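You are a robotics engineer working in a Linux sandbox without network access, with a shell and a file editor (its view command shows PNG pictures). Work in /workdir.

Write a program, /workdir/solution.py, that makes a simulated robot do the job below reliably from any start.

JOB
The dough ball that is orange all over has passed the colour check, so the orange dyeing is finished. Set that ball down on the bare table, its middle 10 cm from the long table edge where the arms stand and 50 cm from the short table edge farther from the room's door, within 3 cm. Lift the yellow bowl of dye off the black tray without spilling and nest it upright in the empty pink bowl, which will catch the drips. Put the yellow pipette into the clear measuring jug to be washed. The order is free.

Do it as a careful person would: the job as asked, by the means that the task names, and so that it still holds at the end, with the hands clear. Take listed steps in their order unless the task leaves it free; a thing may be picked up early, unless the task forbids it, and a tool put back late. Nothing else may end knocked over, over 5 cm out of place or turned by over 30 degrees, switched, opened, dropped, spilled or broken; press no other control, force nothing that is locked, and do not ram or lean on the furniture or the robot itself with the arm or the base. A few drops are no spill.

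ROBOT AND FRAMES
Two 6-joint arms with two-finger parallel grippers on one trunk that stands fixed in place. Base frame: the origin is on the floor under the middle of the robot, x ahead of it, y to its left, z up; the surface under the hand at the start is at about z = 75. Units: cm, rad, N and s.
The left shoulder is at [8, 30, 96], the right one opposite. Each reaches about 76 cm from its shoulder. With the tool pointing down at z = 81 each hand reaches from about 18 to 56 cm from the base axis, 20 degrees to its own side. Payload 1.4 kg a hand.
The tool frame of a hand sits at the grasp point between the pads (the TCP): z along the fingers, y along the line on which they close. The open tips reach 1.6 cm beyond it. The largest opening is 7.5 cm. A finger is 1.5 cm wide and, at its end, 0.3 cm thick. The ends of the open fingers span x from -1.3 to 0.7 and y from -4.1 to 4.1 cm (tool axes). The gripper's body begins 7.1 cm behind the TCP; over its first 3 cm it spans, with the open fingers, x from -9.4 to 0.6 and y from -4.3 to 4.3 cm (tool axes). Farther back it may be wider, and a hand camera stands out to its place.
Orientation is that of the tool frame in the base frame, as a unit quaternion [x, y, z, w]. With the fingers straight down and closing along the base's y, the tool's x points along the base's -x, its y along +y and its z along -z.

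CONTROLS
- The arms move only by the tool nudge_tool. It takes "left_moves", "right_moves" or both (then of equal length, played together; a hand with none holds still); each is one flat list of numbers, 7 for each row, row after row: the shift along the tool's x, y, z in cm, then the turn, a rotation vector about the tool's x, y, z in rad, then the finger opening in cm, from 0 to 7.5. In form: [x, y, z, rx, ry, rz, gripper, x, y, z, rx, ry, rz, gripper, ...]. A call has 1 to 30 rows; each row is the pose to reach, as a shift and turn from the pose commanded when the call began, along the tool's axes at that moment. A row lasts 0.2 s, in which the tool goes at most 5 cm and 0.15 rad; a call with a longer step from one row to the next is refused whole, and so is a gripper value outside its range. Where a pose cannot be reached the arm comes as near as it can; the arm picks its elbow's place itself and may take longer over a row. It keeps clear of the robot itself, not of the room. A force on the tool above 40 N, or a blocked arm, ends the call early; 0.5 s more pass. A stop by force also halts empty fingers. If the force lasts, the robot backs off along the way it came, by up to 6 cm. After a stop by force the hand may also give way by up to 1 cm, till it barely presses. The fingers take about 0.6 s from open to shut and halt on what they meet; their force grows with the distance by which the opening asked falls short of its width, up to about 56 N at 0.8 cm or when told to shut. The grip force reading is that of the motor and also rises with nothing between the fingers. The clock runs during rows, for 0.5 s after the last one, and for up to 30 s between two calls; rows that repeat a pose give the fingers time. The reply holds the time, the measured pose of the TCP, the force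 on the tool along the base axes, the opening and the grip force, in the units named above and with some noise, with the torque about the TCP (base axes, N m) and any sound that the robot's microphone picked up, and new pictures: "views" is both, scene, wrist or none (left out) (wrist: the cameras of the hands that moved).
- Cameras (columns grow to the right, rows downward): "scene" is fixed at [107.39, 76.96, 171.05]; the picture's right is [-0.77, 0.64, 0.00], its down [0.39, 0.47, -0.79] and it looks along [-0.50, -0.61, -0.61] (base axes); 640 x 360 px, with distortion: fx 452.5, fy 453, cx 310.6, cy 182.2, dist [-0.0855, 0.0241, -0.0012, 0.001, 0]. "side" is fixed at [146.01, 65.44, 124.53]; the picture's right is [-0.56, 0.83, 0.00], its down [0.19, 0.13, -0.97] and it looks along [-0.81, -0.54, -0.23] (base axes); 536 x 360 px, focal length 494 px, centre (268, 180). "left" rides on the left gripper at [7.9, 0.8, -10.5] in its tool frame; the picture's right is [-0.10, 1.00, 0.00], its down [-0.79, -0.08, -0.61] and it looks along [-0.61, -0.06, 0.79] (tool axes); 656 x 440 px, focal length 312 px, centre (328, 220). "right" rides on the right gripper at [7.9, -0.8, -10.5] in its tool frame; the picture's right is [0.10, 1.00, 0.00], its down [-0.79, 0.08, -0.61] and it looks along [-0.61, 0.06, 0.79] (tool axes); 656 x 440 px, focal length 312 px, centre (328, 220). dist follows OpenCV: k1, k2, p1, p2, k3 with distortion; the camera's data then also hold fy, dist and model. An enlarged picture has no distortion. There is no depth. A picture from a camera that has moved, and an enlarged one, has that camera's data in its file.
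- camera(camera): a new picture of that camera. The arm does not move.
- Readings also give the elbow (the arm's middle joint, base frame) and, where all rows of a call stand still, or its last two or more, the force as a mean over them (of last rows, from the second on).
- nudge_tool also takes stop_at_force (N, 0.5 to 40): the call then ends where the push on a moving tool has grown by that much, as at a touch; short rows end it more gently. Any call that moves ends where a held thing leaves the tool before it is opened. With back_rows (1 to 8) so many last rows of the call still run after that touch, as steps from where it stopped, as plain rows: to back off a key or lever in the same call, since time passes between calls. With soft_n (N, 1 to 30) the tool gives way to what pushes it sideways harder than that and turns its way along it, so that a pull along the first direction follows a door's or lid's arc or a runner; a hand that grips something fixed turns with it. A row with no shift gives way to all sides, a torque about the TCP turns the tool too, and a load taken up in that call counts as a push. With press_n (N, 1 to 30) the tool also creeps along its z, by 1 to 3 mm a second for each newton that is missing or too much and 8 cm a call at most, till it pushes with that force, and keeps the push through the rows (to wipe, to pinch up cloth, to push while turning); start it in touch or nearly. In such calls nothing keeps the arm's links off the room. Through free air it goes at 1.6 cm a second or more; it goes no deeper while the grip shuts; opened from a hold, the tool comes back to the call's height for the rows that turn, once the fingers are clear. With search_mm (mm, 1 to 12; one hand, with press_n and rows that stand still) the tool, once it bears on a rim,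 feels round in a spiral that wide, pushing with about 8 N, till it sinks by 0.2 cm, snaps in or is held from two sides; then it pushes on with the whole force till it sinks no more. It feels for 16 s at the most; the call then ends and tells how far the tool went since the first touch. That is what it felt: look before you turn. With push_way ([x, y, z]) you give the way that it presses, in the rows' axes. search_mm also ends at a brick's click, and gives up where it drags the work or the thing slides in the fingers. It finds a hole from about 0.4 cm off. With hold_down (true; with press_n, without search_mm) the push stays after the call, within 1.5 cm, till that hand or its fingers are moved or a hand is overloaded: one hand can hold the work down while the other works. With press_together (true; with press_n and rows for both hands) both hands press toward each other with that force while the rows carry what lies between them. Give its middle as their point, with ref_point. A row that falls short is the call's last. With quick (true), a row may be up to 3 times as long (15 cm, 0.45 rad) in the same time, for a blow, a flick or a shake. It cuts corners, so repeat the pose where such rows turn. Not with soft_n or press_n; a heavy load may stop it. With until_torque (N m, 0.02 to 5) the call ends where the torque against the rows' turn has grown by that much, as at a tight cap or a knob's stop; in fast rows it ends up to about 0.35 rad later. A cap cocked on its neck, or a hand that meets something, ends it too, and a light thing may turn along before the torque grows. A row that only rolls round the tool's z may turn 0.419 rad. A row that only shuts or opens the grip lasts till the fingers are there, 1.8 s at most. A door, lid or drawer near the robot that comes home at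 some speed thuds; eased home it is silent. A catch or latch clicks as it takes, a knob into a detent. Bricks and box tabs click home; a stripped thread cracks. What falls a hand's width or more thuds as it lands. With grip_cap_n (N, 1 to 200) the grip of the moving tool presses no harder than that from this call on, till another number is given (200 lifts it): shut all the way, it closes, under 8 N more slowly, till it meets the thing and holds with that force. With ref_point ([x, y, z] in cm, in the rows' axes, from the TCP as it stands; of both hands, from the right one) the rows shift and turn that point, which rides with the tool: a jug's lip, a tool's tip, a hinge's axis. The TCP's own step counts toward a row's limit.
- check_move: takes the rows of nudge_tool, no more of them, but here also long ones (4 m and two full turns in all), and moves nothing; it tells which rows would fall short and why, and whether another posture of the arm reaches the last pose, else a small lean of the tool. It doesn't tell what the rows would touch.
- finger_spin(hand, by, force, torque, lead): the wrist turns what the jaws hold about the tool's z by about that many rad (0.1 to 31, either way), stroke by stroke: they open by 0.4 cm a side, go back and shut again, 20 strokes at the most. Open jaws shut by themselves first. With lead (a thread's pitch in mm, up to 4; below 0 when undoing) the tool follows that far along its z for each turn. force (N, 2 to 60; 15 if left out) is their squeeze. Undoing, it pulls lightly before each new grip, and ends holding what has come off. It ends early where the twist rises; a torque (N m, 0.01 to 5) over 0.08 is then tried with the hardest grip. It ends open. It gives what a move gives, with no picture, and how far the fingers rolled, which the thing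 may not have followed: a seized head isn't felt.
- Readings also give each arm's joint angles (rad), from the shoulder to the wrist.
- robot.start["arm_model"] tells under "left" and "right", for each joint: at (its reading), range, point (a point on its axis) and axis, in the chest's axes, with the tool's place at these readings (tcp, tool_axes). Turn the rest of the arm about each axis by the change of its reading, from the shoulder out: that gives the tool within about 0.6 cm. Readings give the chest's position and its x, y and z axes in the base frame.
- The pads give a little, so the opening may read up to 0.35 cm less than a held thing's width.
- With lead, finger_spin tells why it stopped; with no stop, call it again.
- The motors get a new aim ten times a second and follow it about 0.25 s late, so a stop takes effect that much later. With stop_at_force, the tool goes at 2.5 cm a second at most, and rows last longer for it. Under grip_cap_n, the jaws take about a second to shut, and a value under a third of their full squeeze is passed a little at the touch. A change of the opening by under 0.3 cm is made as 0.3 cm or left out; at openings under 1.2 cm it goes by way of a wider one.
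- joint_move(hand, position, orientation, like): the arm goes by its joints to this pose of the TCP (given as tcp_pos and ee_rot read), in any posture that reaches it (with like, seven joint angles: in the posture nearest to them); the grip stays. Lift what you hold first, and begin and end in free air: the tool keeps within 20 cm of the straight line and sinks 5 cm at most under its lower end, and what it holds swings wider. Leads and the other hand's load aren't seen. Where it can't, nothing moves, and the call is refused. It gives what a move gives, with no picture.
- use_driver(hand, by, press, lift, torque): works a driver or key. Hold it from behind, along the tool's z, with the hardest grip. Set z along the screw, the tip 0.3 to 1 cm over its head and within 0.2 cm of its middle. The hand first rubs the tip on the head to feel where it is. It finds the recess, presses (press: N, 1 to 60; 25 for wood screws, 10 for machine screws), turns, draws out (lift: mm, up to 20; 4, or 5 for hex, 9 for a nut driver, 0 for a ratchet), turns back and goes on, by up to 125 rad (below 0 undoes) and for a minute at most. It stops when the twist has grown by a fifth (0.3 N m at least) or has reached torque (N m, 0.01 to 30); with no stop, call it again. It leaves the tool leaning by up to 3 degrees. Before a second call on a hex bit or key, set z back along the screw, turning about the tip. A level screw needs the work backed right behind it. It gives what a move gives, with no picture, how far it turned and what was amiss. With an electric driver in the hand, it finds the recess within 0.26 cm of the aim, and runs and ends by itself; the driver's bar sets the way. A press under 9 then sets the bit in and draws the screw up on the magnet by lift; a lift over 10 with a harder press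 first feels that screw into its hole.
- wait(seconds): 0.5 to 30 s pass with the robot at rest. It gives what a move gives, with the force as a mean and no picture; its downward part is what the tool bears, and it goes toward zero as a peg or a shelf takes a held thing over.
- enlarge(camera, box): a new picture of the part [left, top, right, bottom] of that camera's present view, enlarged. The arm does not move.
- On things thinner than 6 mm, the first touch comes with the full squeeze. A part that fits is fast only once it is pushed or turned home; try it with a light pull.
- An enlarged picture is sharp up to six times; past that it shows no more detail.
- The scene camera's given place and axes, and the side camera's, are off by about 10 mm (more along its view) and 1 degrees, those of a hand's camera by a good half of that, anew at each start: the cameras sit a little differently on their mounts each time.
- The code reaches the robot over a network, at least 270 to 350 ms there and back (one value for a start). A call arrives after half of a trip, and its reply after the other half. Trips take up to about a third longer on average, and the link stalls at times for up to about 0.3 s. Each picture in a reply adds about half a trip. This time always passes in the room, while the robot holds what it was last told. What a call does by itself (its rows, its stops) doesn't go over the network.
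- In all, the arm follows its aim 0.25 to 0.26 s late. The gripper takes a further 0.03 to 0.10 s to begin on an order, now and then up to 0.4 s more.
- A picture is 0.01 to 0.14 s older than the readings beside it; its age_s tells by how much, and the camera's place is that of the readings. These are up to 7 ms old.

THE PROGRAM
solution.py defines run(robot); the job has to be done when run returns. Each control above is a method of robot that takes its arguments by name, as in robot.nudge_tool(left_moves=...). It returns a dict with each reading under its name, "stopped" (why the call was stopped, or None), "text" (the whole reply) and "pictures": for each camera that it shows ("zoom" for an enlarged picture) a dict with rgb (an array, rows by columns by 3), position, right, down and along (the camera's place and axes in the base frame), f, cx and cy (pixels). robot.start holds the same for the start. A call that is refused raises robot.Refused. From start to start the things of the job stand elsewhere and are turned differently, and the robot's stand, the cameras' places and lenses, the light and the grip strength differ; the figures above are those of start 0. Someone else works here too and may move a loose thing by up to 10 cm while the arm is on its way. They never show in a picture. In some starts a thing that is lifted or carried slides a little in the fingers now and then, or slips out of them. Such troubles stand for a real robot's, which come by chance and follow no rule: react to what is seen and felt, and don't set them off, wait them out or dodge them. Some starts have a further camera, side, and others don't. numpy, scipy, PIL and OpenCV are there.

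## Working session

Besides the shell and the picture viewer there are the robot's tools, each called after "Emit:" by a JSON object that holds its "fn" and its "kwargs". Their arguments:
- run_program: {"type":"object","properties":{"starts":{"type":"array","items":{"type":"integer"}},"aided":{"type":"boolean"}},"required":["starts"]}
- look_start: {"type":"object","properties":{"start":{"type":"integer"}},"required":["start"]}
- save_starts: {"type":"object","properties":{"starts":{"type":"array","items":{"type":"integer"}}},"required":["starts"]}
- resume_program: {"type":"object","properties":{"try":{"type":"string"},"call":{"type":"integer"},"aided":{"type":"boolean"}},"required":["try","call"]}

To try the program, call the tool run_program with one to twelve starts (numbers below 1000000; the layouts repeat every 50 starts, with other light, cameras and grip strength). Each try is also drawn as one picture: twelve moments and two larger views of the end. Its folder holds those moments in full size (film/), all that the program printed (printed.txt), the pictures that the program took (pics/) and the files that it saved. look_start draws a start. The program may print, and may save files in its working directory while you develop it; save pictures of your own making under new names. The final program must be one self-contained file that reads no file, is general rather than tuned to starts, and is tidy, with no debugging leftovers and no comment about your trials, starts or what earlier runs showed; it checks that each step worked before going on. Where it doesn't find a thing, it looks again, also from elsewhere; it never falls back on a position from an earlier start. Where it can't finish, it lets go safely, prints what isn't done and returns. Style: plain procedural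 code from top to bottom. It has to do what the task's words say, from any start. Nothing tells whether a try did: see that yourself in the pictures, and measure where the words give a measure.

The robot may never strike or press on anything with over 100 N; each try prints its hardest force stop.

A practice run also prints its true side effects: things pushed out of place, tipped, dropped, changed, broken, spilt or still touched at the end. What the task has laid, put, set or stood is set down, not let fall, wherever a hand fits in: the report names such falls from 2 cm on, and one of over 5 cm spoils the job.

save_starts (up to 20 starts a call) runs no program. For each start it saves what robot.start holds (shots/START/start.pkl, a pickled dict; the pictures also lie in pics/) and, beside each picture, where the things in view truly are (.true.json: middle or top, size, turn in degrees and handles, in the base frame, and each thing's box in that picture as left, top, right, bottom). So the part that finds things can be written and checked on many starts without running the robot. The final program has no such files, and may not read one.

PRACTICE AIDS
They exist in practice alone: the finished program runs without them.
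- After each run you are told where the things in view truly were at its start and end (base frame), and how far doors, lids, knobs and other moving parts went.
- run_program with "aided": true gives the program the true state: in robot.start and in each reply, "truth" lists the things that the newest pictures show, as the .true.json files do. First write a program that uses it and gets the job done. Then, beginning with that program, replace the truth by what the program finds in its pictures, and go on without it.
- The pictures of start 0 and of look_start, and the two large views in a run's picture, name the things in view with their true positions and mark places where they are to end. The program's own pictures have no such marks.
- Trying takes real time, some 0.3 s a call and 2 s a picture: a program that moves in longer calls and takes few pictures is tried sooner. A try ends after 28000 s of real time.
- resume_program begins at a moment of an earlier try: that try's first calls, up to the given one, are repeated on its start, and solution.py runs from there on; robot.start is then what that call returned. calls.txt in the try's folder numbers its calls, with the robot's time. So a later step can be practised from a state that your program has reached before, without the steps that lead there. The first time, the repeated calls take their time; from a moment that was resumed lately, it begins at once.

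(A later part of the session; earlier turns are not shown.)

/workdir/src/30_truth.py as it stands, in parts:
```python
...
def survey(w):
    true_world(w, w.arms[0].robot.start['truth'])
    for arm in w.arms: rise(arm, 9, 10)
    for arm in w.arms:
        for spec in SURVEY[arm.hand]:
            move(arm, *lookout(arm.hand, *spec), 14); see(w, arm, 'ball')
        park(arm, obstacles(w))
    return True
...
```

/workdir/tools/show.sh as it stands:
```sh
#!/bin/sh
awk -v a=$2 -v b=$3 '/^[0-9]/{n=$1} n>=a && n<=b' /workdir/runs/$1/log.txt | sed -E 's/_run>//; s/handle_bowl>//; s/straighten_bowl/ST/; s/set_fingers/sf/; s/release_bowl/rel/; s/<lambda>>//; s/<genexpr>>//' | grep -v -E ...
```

```bash
cd /workdir; python3 tools/inlog.py straighten_bowl 042 | sed 's/^042_//; s/ |back$//; s/\/[0-9]*//g' | cut -c1-170; tools/show.sh 042_start114 100 114 '|sf 1 |miss|settled' | head -24
```

```text
105 #98 Y80.6 t15 |f0.93 |f0.45 |mv Y80.0 t7 Y79.5 t2 P(0.3) |f0.45 |f0.51 Y79.3 t0 P(0.3) |open
105 #214 Y80.3 t12 |f0.45 P(0.3 y+9) |mv Y79.6 t3 |f0.46 |f0.46 |f0.53 Y79.3 t0 |f0.82 |open
107 #100 Y80.4 t13 |f0.94 |f0.44 |mv Y79.7 t3 Y79.4 t1 |f0.46 |f0.53 |open
107 #285 Y80.1 t8 |f0.5 P(0.4 t3) |mv Y79.5 t1 |f0.5 |f0.5 |open
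107 #415 Y80.4 t12 |f0.88 |f0.36 |mv Y79.6 t2 |f0.36 |f0.44 Y79.3 t0 |open
107 #553 Y80.4 t12 |f0.46 |mv Y79.7 t3 P(0.4) |f0.46 |f0.46 |open Y79.3 t0
108 #98 Y80.5 t14 |f0.48 |mv Y79.8 t5 Y79.4 t1 |f0.48 |open
108 #175 Y80.5 t13 |f0.42 P(0.3) |mv Y79.8 t4 Y79.4 t0 |f0.42 |f0.43 |f0.46 |f0.7 |open
108 #250 Y80.6 t14 |f0.45 |mv Y80.0 t6 Y79.5 t2 P(0.4 y+4) |f0.45 |f0.48 |open
108 #511 Y80.5 t14 |f0.8 |f0.43 |mv Y79.9 t6 P(0.3) Y79.3 t0 |f0.34 |f0.48 P(0.3 y+8) |open Y82.5 t77 P(0.9) |back Y81.8 t44
108 #538 Y81.8 t44 Y82.1 t6 P(0.1 y-13 t7) Y79.3 t0 P(2.9 y-97) Y80.3 t2 P(0.6) Y79.3 t0 P(1.0) Y80.9 t7 P(7.7 y-31) Y2.8 t1 P(210.1 y-143 t90) |f0.0 |open
110 #96 Y80.6 t14 |f0.89 |f0.33 |mv Y79.9 t5 Y79.5 t1 |f0.33 |f0.33 |open
110 #175 Y80.5 t14 |f0.48 Y80.2 t10 |mv Y79.4 t1 |f0.48 |f0.48 |f0.55 |f0.89 |open
110 #253 Y80.7 t15 |f0.44 |mv Y80.2 t7 P(0.4) Y79.8 t2 |f0.44 |f0.52 Y79.6 t0 P(0.3) |open
112 #83 Y80.6 t15 |f0.9 |f0.51 P(0.3 t1) |mv Y79.9 t6 Y79.4 t1 |f0.51 |f0.59 |open
112 #157 Y80.5 t14 |f0.35 P(0.3) |mv Y79.6 t3 Y79.3 t0 |f0.35 |f0.35 |f0.39 |f0.62 |open
112 #288 Y80.6 t15 |f0.35 |mv Y79.8 t5 Y79.3 t0 |f0.35 |f0.35 |f0.35 |f0.7 |open
112 #365 Y80.6 t14 |f0.86 |f0.47 P(0.3 y-4) |mv Y79.8 t6 Y79.3 t0 |f0.47 |f0.51 |open
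112 #443 Y80.7 t15 |f0.47 P(0.3) |mv Y80.0 t5 Y79.5 t0 |f0.47 |f0.47 |f0.55 |f0.7 |open
112 #519 Y80.5 t11 |f0.47 |mv Y79.6 t0 |f0.47 |open
112 #594 Y80.5 t12 |f0.82 |f0.43 |mv Y79.9 t4 Y79.6 t1 |f0.43 |f0.82 |open
112 #670 Y80.7 t15 |f0.9 Y79.3 t0 P(2.1 y-6) |f0.0 |f0.0 |f0.0 |open
113 #139 Y80.4 t12 |f0.94 |f0.47 |mv Y79.7 t4 P(0.3) |f0.47 Y79.4 t1 |f0.54 |f0.86 |open
113 #217 Y80.7 t15 |f0.86 |f0.43 |mv Y80.2 t7 Y79.7 t1 |f0.43 |f0.5 |open
105 293.0 l unnest>grip>shut_on>sf 8 [33.9 36.4 81.6] D22.1 t19 r-86 F [ 0 -1  0] gap 0.55 55.3  
      TRUE yellow [39.7 37.9 79.8] 86.0 8
      TRUE pink [39.9 38.  78.2] -94.0 8
106 296.1 l unnest>lift_bowl>move 11 [34.  36.5 85.6] D23.7 t19 r-86 F [ 1 -2  0] gap 0.26 55.0  
      TRUE yellow [39.6 38.6 82. ] 85.0 4
      TRUE pink [40.1 38.6 77.9] -38.0 2
107 297.9 l free_hands>sf 4 [34.3 36.6 85.9] D23.7 t20 r-86 F [ 0  1 -2] gap 2.25 0.1  
      TRUE yellow [41.1 38.2 79.3] 50.0 
      TRUE pink [41.1 38.2 77.7] 50.0 
108 301.1 l free_hands>rise>move 12 [34.2 36.5 92.9] D28.2 t20 r-86 F [ 1  0 -2] gap 2.25 0.1  
      TRUE yellow [41.5 38.  79.3] 53.0 
      TRUE pink [41.5 38.  77.7] 53.0 
109 308.1 l bowl_done>bowl_in_pink>face>travel 30 [29.3 35.5 95.8] D31.7 t14 r1 F [ 1  1 -2] gap 7.5 0.1  
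      TRUE yellow [49.1 29.7 79.9] 87.0 74
      TRUE pink [40.6 48.9 79.8] -54.0 73
110 None camera left bowl_done>bowl_in_pink
111 310.6 l bowl_done>bowl_in_pink>make_way>park>travel 6 [30.3 39.  98.4] D35.8 t11 r2 F [-2 -2 -2] gap 7.5 0.1  
112 317.5 r bowl_done>bowl_in_pink>face>travel 30 [27.8 12.2 99.4] D50.3 t18 r-1 F [-4 -6 -2] gap 7.5 0.0  
113 318.6 r bowl_done>bowl_in_pink>face>travel 1 [27.7 12.2 99.4] D50.3 t18 r-1 F [-3 -7 -3] gap 7.5 0.1  
114 None camera right bowl_done>bowl_in_pink
   BOWL_DONE False
TRIAL dropped
```

```bash
cd /workdir; cat > tools/slides.py <<'E'
import sys,re,glob,numpy as np
def vec(s): return np.array([float(x) for x in s.split()])
allv=[]
for d in sorted(x for a in sys.argv[1:] for x in glob.glob('/workdir/runs/%s*'%a)):
    if not glob.glob(d+'/survey.pkl'): continue
    Y=None; out=[]; base=None; last=None; seq=[]
    for l in open(d+'/log.txt'):
        m=re.match(r'\s+TRUE yellow \[(.*?)\] (\S+) ?(\S*)',l)
        if m: Y=vec(m[1])
        if re.match(r'\d',l):
            if last is not None and Y is not None:
                if 'grip' in last[0] and last[2]>20: base=last[1][2]-Y[2]; seq=[]
                elif base is not None and ('lift_bowl' in last[0] or 'nest_bowl' in last[0]) and 'let_bowl' not in last[0] and last[2]>20: seq.append(last[1][2]-Y[2]-base)
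            last=None
            m=re.match(r'(\d+) \S+ l (\S*handle_bowl\S*|\S*>bowl>\S*) \d+ \[(.*?)\] .* gap (\S+) (\S+)(.*)',l)
            if m:
                last=(m[2],vec(m[3]),float(m[5]))
                if 'left the tool' in m[6] and base is not None: out.append('OUT(%s)'%' '.join('%.1f'%x for x in seq)); base=None
                elif base is not None and seq and ('let_bowl' in m[2] or 'back_off' in m[2]): out.append('%.1f'%np.median(seq[-3:])); allv.append(np.median(seq[-3:])); base=None
    if out: print(d.split('/')[-1].replace('start',''),' '.join(out),end=' | ')
print(); print(len(allv),np.histogram(allv,[-1,0.3,0.6,0.9,1.2,1.5,1.8,2.1,2.5,4]))
E
python3 tools/slides.py 028 032 036 038 041 042; python3 tools/slides.py 009 01 020 021 022 023 024 025 026 027
```

```text
028_18 0.7 | 028_21 -0.1 | 028_22 0.3 | 028_25 -0.3 | 028_29 -0.2 | 028_32 0.0 | 028_33 -0.2 | 028_34 -0.1 | 028_35 -0.3 | 028_38 -0.2 | 028_6 0.0 | 028_7 0.0 | 032_56 0.2 | 032_57 0.3 | 032_68 0.6 | 032_71 -0.1 | 032_72 -0.1 | 032_75 -0.2 | 032_79 -0.1 | 032_82 -0.1 | 032_83 0.0 | 032_84 0.0 | 032_85 -0.3 | 032_88 -0.1 | 036_56 0.2 0.6 | 036_68 1.4 0.3 | 036_75 -0.1 1.6 -0.2 -0.1 0.3 | 036_79 -0.1 0.0 -0.4 | 038_56 0.9 | 038_68 0.7 0.4 0.2 | 038_75 -0.2 -0.1 0.0 -0.1 -0.0 0.0 | 038_79 -0.2 0.0 -0.3 -0.1 | 038_83 -0.2 | 038_85 -0.1 -0.1 -0.3 0.0 -0.3 -0.2 | 041_101 -0.2 0.0 -0.3 0.0 | 041_102 -0.3 0.5 | 041_103 -0.3 -0.2 -0.2 -0.2 -0.3 | 041_104 -0.4 -0.2 -0.2 0.4 -0.1 | 041_106 0.4 0.3 0.2 | 041_118 1.1 1.0 | 041_125 -0.1 -0.1 -0.1 -0.2 0.0 | 041_129 -0.3 -0.1 -0.2 -0.1 -0.2 | 041_133 OUT(2.4) 0.0 | 041_135 -0.3 0.0 0.1 -0.2 -0.1 | 042_105 -0.1 0.0 | 042_107 0.2 1.0 0.3 1.3 0.5 0.8 0.4 0.4 0.7 | 042_108 -0.1 -0.1 -0.0 -0.3 -0.0 0.0 -0.1 | 042_110 -0.1 0.0 -0.0 | 042_112 0.1 0.2 1.4 0.1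 0.0 0.1 0.2 0.4 0.1 | 042_113 -0.3 -0.1 0.1 -0.2 | 042_114 -0.2 | 
129 (array([104,  13,   5,   3,   3,   1,   0,   0,   0]), array([-1. ,  0.3,  0.6,  0.9,  1.2,  1.5,  1.8,  2.1,  2.5,  4. ]))
009_0 -0.3 | 009_11 OUT() OUT() -0.1 | 011_1 -0.3 | 011_10 0.1 | 011_12 0.1 | 011_13 -0.3 | 011_4 0.9 | 011_7 -0.2 | 011_8 0.0 | 012_13 -0.3 | 012_14 0.0 | 012_15 0.2 | 012_16 -0.4 | 012_19 -0.4 | 012_2 -0.3 | 012_22 1.3 | 012_26 -0.0 | 012_34 0.0 | 013_14 -0.1 | 013_15 -0.3 | 013_17 -0.2 | 013_18 -0.1 | 013_19 -0.4 | 013_22 0.0 | 013_25 -0.1 | 013_30 -0.1 | 013_34 -0.1 | 013_5 -0.1 | 013_6 -0.0 | 013_7 -0.1 | 015_18 0.3 | 015_20 -0.1 | 015_21 -0.2 | 015_23 0.0 | 015_24 -0.3 | 015_25 0.0 | 015_27 0.5 | 015_28 OUT(1.5) 0.3 | 015_29 -0.3 | 015_34 -0.1 | 015_6 -0.2 | 015_7 0.3 | 016_18 0.8 | 016_21 -0.1 | 016_22 0.0 | 016_31 -0.1 | 016_32 OUT() 0.0 | 016_33 -0.3 | 016_34 1.1 | 016_35 0.0 | 016_36 0.1 | 016_37 0.0 | 016_38 1.7 | 016_7 0.3 | 
54 (array([46,  3,  1,  2,  1,  1,  0,  0,  0]), array([-1. ,  0.3,  0.6,  0.9,  1.2,  1.5,  1.8,  2.1,  2.5,  4. ]))
```

```bash
cd /workdir; python3 tools/bowl.py 011 012 013 015 016 028 032 | python3 -c "
import sys,re
n=0
for l in sys.stdin:
    n+=1
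    big=[m for m in re.findall(r'P\((\S+)(?: y([+-]\d+))?',l) if m[0]=='-' or float(m[0])>=1.2 or m[1] and abs(int(m[1]))>=14]
    if big: print(l.split()[0], l.strip()[-215:])
print(n)"
```

```text
012_18 .3 t4) Y(0.2 z84.9 t5) |dn Y(0.1 z81.0 t5) P(0.4 z77.7) |dn Y(0.2 z80.5 t5) P(0.3 z77.7) Y(0.3 z80.3 t4) |open Y(0.7 z79.9 t2) P(0.7 z77.7) |back Y(0.8 z79.5 t3) P(0.9 z77.9 t3) |up Y(2.2 y+6 z79.3) P(2.2 y+6 z77.7)
012_34 (- z84.6 t1) |tr Y(- z85.8 t3) Y(0.6 z85.3 t3) |dn Y(0.4 z81.8 t3) |dn Y(0.1 z80.3 t3) P(0.5 z77.7) Y(0.3 z80.1 t2) P(0.4 z77.7) |open Y(0.5 z79.9 t1) P(0.6 z77.7) |back Y(0.6 y+22 z79.3 t1) P(0.8 y+22 z77.8 t1) |up
013_34 013_34 |G0.4 Y(0.3 z78.2 t2) |lift t43 r-43 Y(0.9 z78.3) |tr Y(- z85.5 t1) |tr Y(- z86.5 t5) Y(0.3 z86.1 t5) |dn Y(0.5 z81.7 t5) |dn Y(0.1 z81.2 t5) |open Y(0.2 y+17 z79.3) P(0.4 y+24 z77.7) |back |up
013_6 013_6 |G0.38 Y(0.3 y-5 z78.3 t3) |lift t40 r-44 Y(0.9 z78.6 t1) |tr Y(- z85.4 t2) |tr Y(- z86.3 t3) Y(0.4 z85.9 t4) |dn Y(0.7 z81.6 t3) |dn Y(0.1 z81.3 t4) |open Y(2.5 y+6 z79.3) P(2.5 z77.7) |back |up
015_7 z78.8 t3) |tr Y(- z84.7 t3) |tr Y(- z85.9 t5) Y(0.3 z85.5 t6) |dn Y(0.4 z81.4 t5) |dn Y(0.8 z80.9 t7) P(1.1 y+18 z78.2 t1) |soft0.4/5.7 Y(0.5 z80.8 t12) P(0.4 y+12 z77.9 t2) |open Y(0.3 z79.6) P(0.2 z77.7) |back |up
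016_33 016_33 |G0.42 |lift t31 r-58 Y(0.8 z78.8 t2) |tr Y(- z85.4 t2) |tr Y(- z86.2 t1) Y(0.2 z85.7 t1) |dn Y(0.4 z82.3 t1) |dn Y(0.5 z80.7 t4) |soft0.48/8.1 |open Y(0.7 y-13 z79.3) P(1.0 y-15 z77.7) |back |up
016_35 016_35 |G0.4 |lift t34 r-59 Y(0.9 z78.7 t2) |tr Y(- y+4 z85.6 t1) |tr Y(- z86.4 t2) Y(0.1 z85.7 t2) |dn Y(0.7 z82.3 t1) |dn Y(0.2 z80.5 t3) |soft0.44/6.4 |open Y(2.7 y-29 z79.3) P(2.9 y-24 z77.7) |back |up
028_18 (- y+15 z95.0 t36) P(0.3 z94.9 t38) Y(- y-26 z93.6 t41) P(- y-26 z91.4 t38) Y(- y+24 z97.0 t42) P(- y+25 z94.8 t39) Y(- y-58 z97.5 t37) P(- y-58 z95.2 t35) Y(- y+57 z96.6 t43) P(- y+56 z94.4 t40) P(- y+150 z4.8 t73)
028_21 (- y-19 z93.9 t28) P(- y-20 z91.5 t26) Y(2.7 y+4 z96.7 t30) P(2.9 y+4 z94.4 t28) P(0.3 z94.3 t31) Y(2.5 y-7 z93.2 t32) P(2.7 y-6 z90.8 t31) Y(2.6 y+5 z96.4 t33) P(2.8 y+5 z94.1 t32) P(0.4 z94.0 t36) Y(0.2 z96.2 t37)
028_22 8.1 t5) |mv Y(0.6 z83.0 t8) P(0.8 z80.2 t7) |up Y(1.1 z86.7 t10) P(1.2 z84.0 t9) Y(- y-35 z93.7 t30) P(- y-31 z91.3 t29) Y(- y+20 z96.4 t32) P(- y+20 z94.0 t30) P(- y-17 z4.8 t73) P(2.5 z4.8 t73) P(- y-129 z4.8 t73)
028_25 P(0.4 z78.1 t7) |mv Y(1.1 z81.8 t17) P(1.3 z79.5 t13) |up Y(1.0 z85.4 t20) P(1.1 z83.1 t16) Y(- y-28 z92.5 t46) P(- y-26 z90.6 t42) Y(0.6 y-8 z33.5 t56) P(0.7 y-6 z32.1 t52) Y(- y-167 z2.7 t180) P(- y+149 z4.3 t180)
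028_29  z80.5 t5) P(0.5 z77.9 t3) |mv Y(0.3 z80.8 t10) P(0.4 z78.2 t8) |mv Y(- y-38 z81.1 t24) P(- y-34 z77.7) |up Y(0.1 z80.8 t20) Y(0.2 z79.3) P(0.5 z77.7) Y(0.6 y-11 z79.3) P(0.6 y-11 z77.7) |G1.08 |G1.0 |open |back |up
028_32  t2) |dn Y(0.8 z82.6 t4) |mv Y(0.0 z80.7 t3) |f0.54 |f1.16 Y(0.6 y-8 z80.5 t5) P(0.7 y-7 z77.8) |mv Y(0.7 z80.7 t10) P(0.9 z78.0 t4) |mv Y(0.6 y-6 z80.8 t12) P(0.4 y-5 z78.0 t4) |mv Y(0.8 z79.3) P(1.3 y+4 z77.7) |up
028_33 ) |mv Y(0.8 z82.8 t11) P(0.9 z80.1 t9) |up Y(1.0 z86.5 t12) P(1.1 z83.9 t11) Y(- y-38 z93.5 t36) P(- y-38 z91.3 t35) Y(- y-36 z96.3 t34) P(- y-36 z94.0 t33) P(- y+44 z4.8 t73) P(1.4 y+37 z4.8 t73) P(- y+17 z4.8 t73)
028_35  z85.9 t1) |dn Y(0.5 z82.4 t1) |mv Y(0.1 z80.6 t1) |f0.44 |f1.28 |mv Y(0.8 y-5 z80.7 t7) P(0.9 y-4 z78.0 t4) |mv Y(0.8 z80.9 t11) P(1.0 z78.2 t8) |mv Y(0.8 z80.7 t18) P(0.7 y+5 z78.6 t17) |up Y(- z79.3) P(2.8 z77.7)
028_38  t3) |dn Y(0.7 z82.2 t1) |mv Y(0.3 z80.7 t1) |f0.48 |f1.28 |mv Y(0.9 y-5 z80.7 t5) P(1.0 y-4 z77.9 t3) |mv Y(0.5 z81.1 t9) P(0.9 z78.2 t9) |mv Y(0.8 z83.1 t13) P(1.1 z80.1 t13) |up Y(1.0 y-4 z79.3) P(1.2 y+11 z77.7)
028_6 2.8 t9) P(0.8 z80.2 t8) |up Y(1.2 z86.4 t11) P(1.3 z83.8 t10) Y(- y-31 z93.7 t34) P(- y-34 z91.5 t33) Y(- y+16 z96.4 t35) P(- y+16 z94.2 t35) Y(0.2 z96.1 t37) P(0.4 z94.0 t37) Y(- y-17 z92.8 t37) P(- y-16 z90.6 t36)
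028_7 y+13 z96.4 t37) P(- y+13 z94.3 t36) P(0.3 z94.1 t38) Y(- y-14 z93.0 t38) P(- y-12 z90.8 t37) Y(- y+12 z96.2 t39) P(- y+11 z94.1 t38) P(0.2 z93.9 t40) Y(- y+174 z53.9 t94) P(- y+21 z53.0 t76) Y(- z2.7) P(- y+97 z2.7)
032_68 Y(0.8 z79.7 t6) |tr Y(- z85.8 t2) |tr Y(- z86.1 t2) Y(0.4 z86.0 t1) Y(0.3 z85.4 t2) |tr Y(0.8 z86.2 t1) |dn Y(0.1 z82.4) |mv Y(0.1 z81.1 t14) |mv |f0.59 |f1.3 Y(1.4 y+5 z79.3) P(1.4 y+7 z77.7) |f1.98 |open |back |up
032_75  |lift t41 r-46 Y(0.8 z79.5 t2) |tr Y(- z85.3 t2) |tr Y(- z86.3) Y(0.2 z85.8) |tr Y(0.5 z85.9 t1) |dn Y(0.1 z82.4 t1) |mv Y(0.2 z81.0 t14) |mv |f0.57 |f1.27 Y(1.2 y-29 z79.3) P(1.3 y-34 z77.7) |f1.98 |open |back |up
80
```

```bash
cd /workdir; ls; wc -l src/*; cat tools/build.sh; cat src/00_head.py src/10_kin.py
```

```text
__pycache__
exps
old
out
pics
runs
shots
solution.py
src
start0
tools
   97 src/00_head.py
  111 src/10_kin.py
  175 src/20_move.py
   39 src/30_truth.py
  223 src/30a.py
  245 src/30b.py
  214 src/40_plan.py
  102 src/45_look.py
  365 src/50_job.py
   91 src/90_dev.py
 1662 total
#!/bin/sh
cd /workdir/src
PARTS="00_head.py 10_kin.py 20_move.py 30a.py 30b.py 40_plan.py 45_look.py 50_job.py"
[ "$1" = dev ] && PARTS="$PARTS 90_dev.py"
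python3 - $PARTS <<'PY'
import sys
open('/workdir/solution.py','w').write('\n\n\n'.join(open(f).read().strip('\n') for f in sys.argv[1:])+'\n')
PY
python3 -m py_compile ../solution.py && wc -l ../solution.py
"""Tidy up after the orange dyeing.

The pipette goes into the measuring jug, the all-orange ball onto its place on the
bare table, and the yellow bowl of dye into the pink bowl.

Both hand cameras first survey the table and are calibrated on it. Each step then looks
for its thing, plans a grasp that keeps clear of everything seen, looks again on the
way down, and is repeated until a last look shows that it is done. Where one arm cannot
reach both a thing and its place, it lays the thing down within reach of the other.

Lengths are in cm and angles in degrees. A pose is a pair: the TCP and the tool's axes.
"""
import re
from types import SimpleNamespace

import cv2
import numpy as np
from scipy.optimize import least_squares
from scipy.spatial import cKDTree
from scipy.spatial.distance import cdist
from scipy.spatial.transform import Rotation

UP = np.array([0.0, 0.0, 1.0])
FLAT = np.array([1.0, 1.0, 0.0])
TABLE_Z = 75.0

FROM_LONG_EDGE, FROM_SHORT_EDGE = 10.0, 50.0

BALL_RADIUS = 2.55
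BOWL_RIM, PINK_RIM, BOWL_HEIGHT, BOWL_SLOPE = 5.88, 5.73, 5.5, 15.3
BOWL_PROFILE = [(0.0, 0.52), (0.3, 0.665), (0.9, 0.786), (2.05, 0.839), (3.2, 0.893), (4.35, 0.946), (5.5, 1.0)]
NESTED_RISE = 1.55
JUG_FOOT, JUG_RIM, JUG_HEIGHT = 5.0, 6.0, 14.5
PIPETTE_LENGTH = 14.8
TRAY_HEIGHT, TRAY_BORDER = 4.2, 4.0
RESTING_HEIGHT = {"yellow": 0.2, "pink": 0.0, "ball": 2.55, "pipette": 0.5, "jug": 0.0}


# ---------------------------------------------------------------- geometry

def unit(v):
    return v / np.linalg.norm(v, axis=-1, keepdims=True)


def dot(a, b):
    return np.sum(a * b, axis=-1)


def apart(a, b):
    """The horizontal distance between points."""
    return np.linalg.norm((a - b) * FLAT, axis=-1)


def at_height(point, height):
    """The point moved to this height above the table."""
    return point * FLAT + np.multiply.outer(TABLE_Z + height, UP)


def level(angle):
    """The horizontal unit vector at this bearing."""
    a = np.radians(angle)
    return np.stack([np.cos(a), np.sin(a), np.zeros_like(a)], axis=-1)


def bearing(v):
    return np.degrees(np.arctan2(v[..., 1], v[..., 0]))


def wrapped(angle):
    return (angle + 180.0) % 360.0 - 180.0


def turn(axis, angle):
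    """Rotation matrices about one axis by these angles."""
    angle = np.radians(np.asarray(angle, float))
    vectors = angle.reshape(-1, 1) * np.asarray(axis, float)
    return Rotation.from_rotvec(vectors).as_matrix().reshape(angle.shape + (3, 3))


def righting(up):
    """The rotation that stands a slightly tilted direction upright."""
    return Rotation.from_rotvec(np.cross(up, UP)).as_matrix()


def tool_frame(heading, tilt, roll=0.0):
    """Fingers down, tilted toward the heading, and rolled about themselves."""
    return turn(UP, heading) @ turn([0, -1, 0], tilt) @ np.diag([-1.0, 1.0, -1.0]) @ turn(UP, roll)


def angle_between(frame_a, frame_b):
    return np.degrees(Rotation.from_matrix(frame_a.T @ frame_b).magnitude())


def combinations(*choices):
    return [grid.ravel().astype(float) for grid in np.meshgrid(*choices, indexing="ij")]


# ---------------------------------------------------------------- the arms

SIDE = {"left": 1.0, "right": -1.0}
UPPER_ARM, FOREARM, WRIST_LINK = 26.4, 25.22, 7.38
HAND_LENGTH, HAND_OFFSET = 16.66, 4.33
SHOULDER_AHEAD, SHOULDER_Z = 2.0, 96.0
SHORTEST_STRETCH, LONGEST_STRETCH = 17.0, 51.2
FINGER_POINTS = 48


def arm_base(hand):
    return np.array([6.0, 30.0 * SIDE[hand], 0.0])


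def heading_to(hand, point):
    return bearing(point - arm_base(hand))


def joints_of(hand, tcp, frame):
    """The six joint angles for these tool poses, and how far the arm has to stretch."""
    fingers = frame[..., 2]
    wrist = tcp - HAND_LENGTH * fingers - HAND_OFFSET * frame[..., 0] - arm_base(hand)
    swing = np.arctan2(wrist[..., 1], wrist[..., 0])
    ahead, aside = level(np.degrees(swing)), level(np.degrees(swing) + 90)
    link = np.arctan2(dot(fingers, ahead), -fingers[..., 2])
    out = dot(wrist, ahead) - SHOULDER_AHEAD - WRIST_LINK * np.sin(link)
    high = wrist[..., 2] - SHOULDER_Z + WRIST_LINK * np.cos(link)
    stretch, rise = np.hypot(out, high), np.arctan2(high, out)
    s = np.clip(stretch, 5.0, UPPER_ARM + FOREARM - 0.01)
    upper = rise + np.arccos((s * s + UPPER_ARM ** 2 - FOREARM ** 2) / (2 * s * UPPER_ARM))
    fore = rise - np.arccos((s * s + FOREARM ** 2 - UPPER_ARM ** 2) / (2 * s * FOREARM))
    back = -np.cos(link)[..., None] * ahead - np.sin(link)[..., None] * UP
    yaw = np.arcsin(np.clip(dot(fingers, aside), -1, 1))
    roll = np.arctan2(dot(np.cross(back, frame[..., 0]), fingers), dot(back, frame[..., 0]))
    return np.degrees(np.stack([swing, upper, fore - upper, link - fore, yaw, roll], axis=-1)), stretch


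def pose_of(hand, joints):
    """The tool pose at these joint angles."""
    upper, fore, link = np.radians(np.cumsum(joints[1:4]))
    frame = tool_frame(joints[0], np.degrees(link)) @ turn([-1, 0, 0], joints[4]) @ turn(UP, joints[5])
    out = SHOULDER_AHEAD + UPPER_ARM * np.cos(upper) + FOREARM * np.cos(fore) + WRIST_LINK * np.sin(link)
    high = SHOULDER_Z + UPPER_ARM * np.sin(upper) + FOREARM * np.sin(fore) - WRIST_LINK * np.cos(link)
    wrist = arm_base(hand) + out * level(joints[0]) + high * UP
    return wrist + HAND_LENGTH * frame[:, 2] + HAND_OFFSET * frame[:, 0], frame


def reach_margin(arm, tcp, frame):
    """How far these poses are from the arm's limits, in about cm; below zero is out of reach."""
    joints, stretch = joints_of(arm.hand, tcp - arm.shift, frame)
    swing, _, _, pitch, yaw, roll = np.moveaxis(joints - arm.error, -1, 0)
    angles = np.min([75 - abs(swing), 86 - abs(pitch - 76), 80 - abs(yaw), 116 - abs(roll)], axis=0)
    return np.min([LONGEST_STRETCH - stretch, stretch - SHORTEST_STRETCH, angles / 3], axis=0)


def hand_outline(hand, opening):
    """Points on the fingers, then on the gripper's body and the camera, in tool axes."""
    points = []
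    for z, thick, back in [(1.6, 0.3, -1.0), (0.6, 0.4, -1.3), (-0.4, 0.55, -1.6), (-1.4, 0.8, -2.1),
                           (-2.4, 1.15, -2.7), (-3.4, 1.5, -3.5), (-4.4, 1.85, -4.6), (-5.4, 2.15, -6.2)]:
        for side in (-1, 1):
            points += [(0.7, side * opening / 2, z), (0.7, side * (opening / 2 + thick), z),
                       (back, side * (opening / 2 + 0.6 * thick), z)]
    half = max(4.6, opening / 2 + 2.5)
    for z in (-6.5, -10.0):
        points += [(x, y, z) for x in np.linspace(-9.4, 0.6, 6) for y in (-half, half)]
        points += [(x, y, z) for x in (-9.4, 0.6) for y in np.linspace(-half, half, 7)[1:-1]]
    for z in (-13.0, -17.0):
        points += [(-HAND_OFFSET + 3.2 * np.cos(a), 3.2 * np.sin(a), z) for a in np.arange(6) * np.pi / 3]
    y = 0.9 * SIDE[hand]
    points += [(x, y, -11.7) for x in (1.0, 3.0, 5.0, 7.0)]
    points += [(9.1 + dx, y + dy, -12.1 + dz) for dy in (-1.2, 1.2)
               for dx, dz in [(1.7, 0.2), (-1.7, -0.2), (-0.2, 1.7), (0.2, -1.7)]]
    return np.array(points)


def placed(points, tcp, frame):
    """Points given in tool axes, in the base frame for each of many poses."""
    return tcp[:, None] + np.einsum("nij,mj->nmi", frame, points)


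def hand_points(hand, tcp, frame, opening):
    """The hand's outline and the wrist motor in the base frame, for many poses."""
    joints = joints_of(hand, tcp, frame)[0]
    wrist = tcp - HAND_LENGTH * frame[..., 2] - HAND_OFFSET * frame[..., 0]
    motor = np.array([(x, y, z) for x in (-6.5, -10.0) for y, z in [(0, 3.4), (2.9, 1.7), (-2.9, 1.7)]])
    return np.hstack([placed(hand_outline(hand, opening), tcp, frame),
                      placed(motor, wrist, tool_frame(joints[:, 0], joints[:, 1:4].sum(axis=1)))])


def gap_to(things, points):
    """The least distance from each set of points to the things, up to 4 cm."""
    return np.minimum(things.query(points, distance_upper_bound=4.0)[0].min(axis=-1), 4.0)


def room(arm, tcp, frame, opening, things):
    """The least distance from the hand to the things, and from all but its fingers to the table."""
    points = hand_points(arm.hand, tcp, frame, opening)
    return np.minimum(gap_to(things, points), points[:, FINGER_POINTS:, 2].min(axis=1) - TABLE_Z - 0.5)


def ease_of(arm, poses, opening, things):
    """For many candidates, each a series of poses: the worst of reach margin and room."""
    ease = 1.5 * np.min([reach_margin(arm, tcp, frame) for tcp, frame in poses], axis=0)
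    for tcp, frame in poses:
        alive = ease > 0
        if alive.any():
            ease[alive] = np.minimum(ease[alive], room(arm, tcp[alive], frame[alive], opening, things))
    return ease
```

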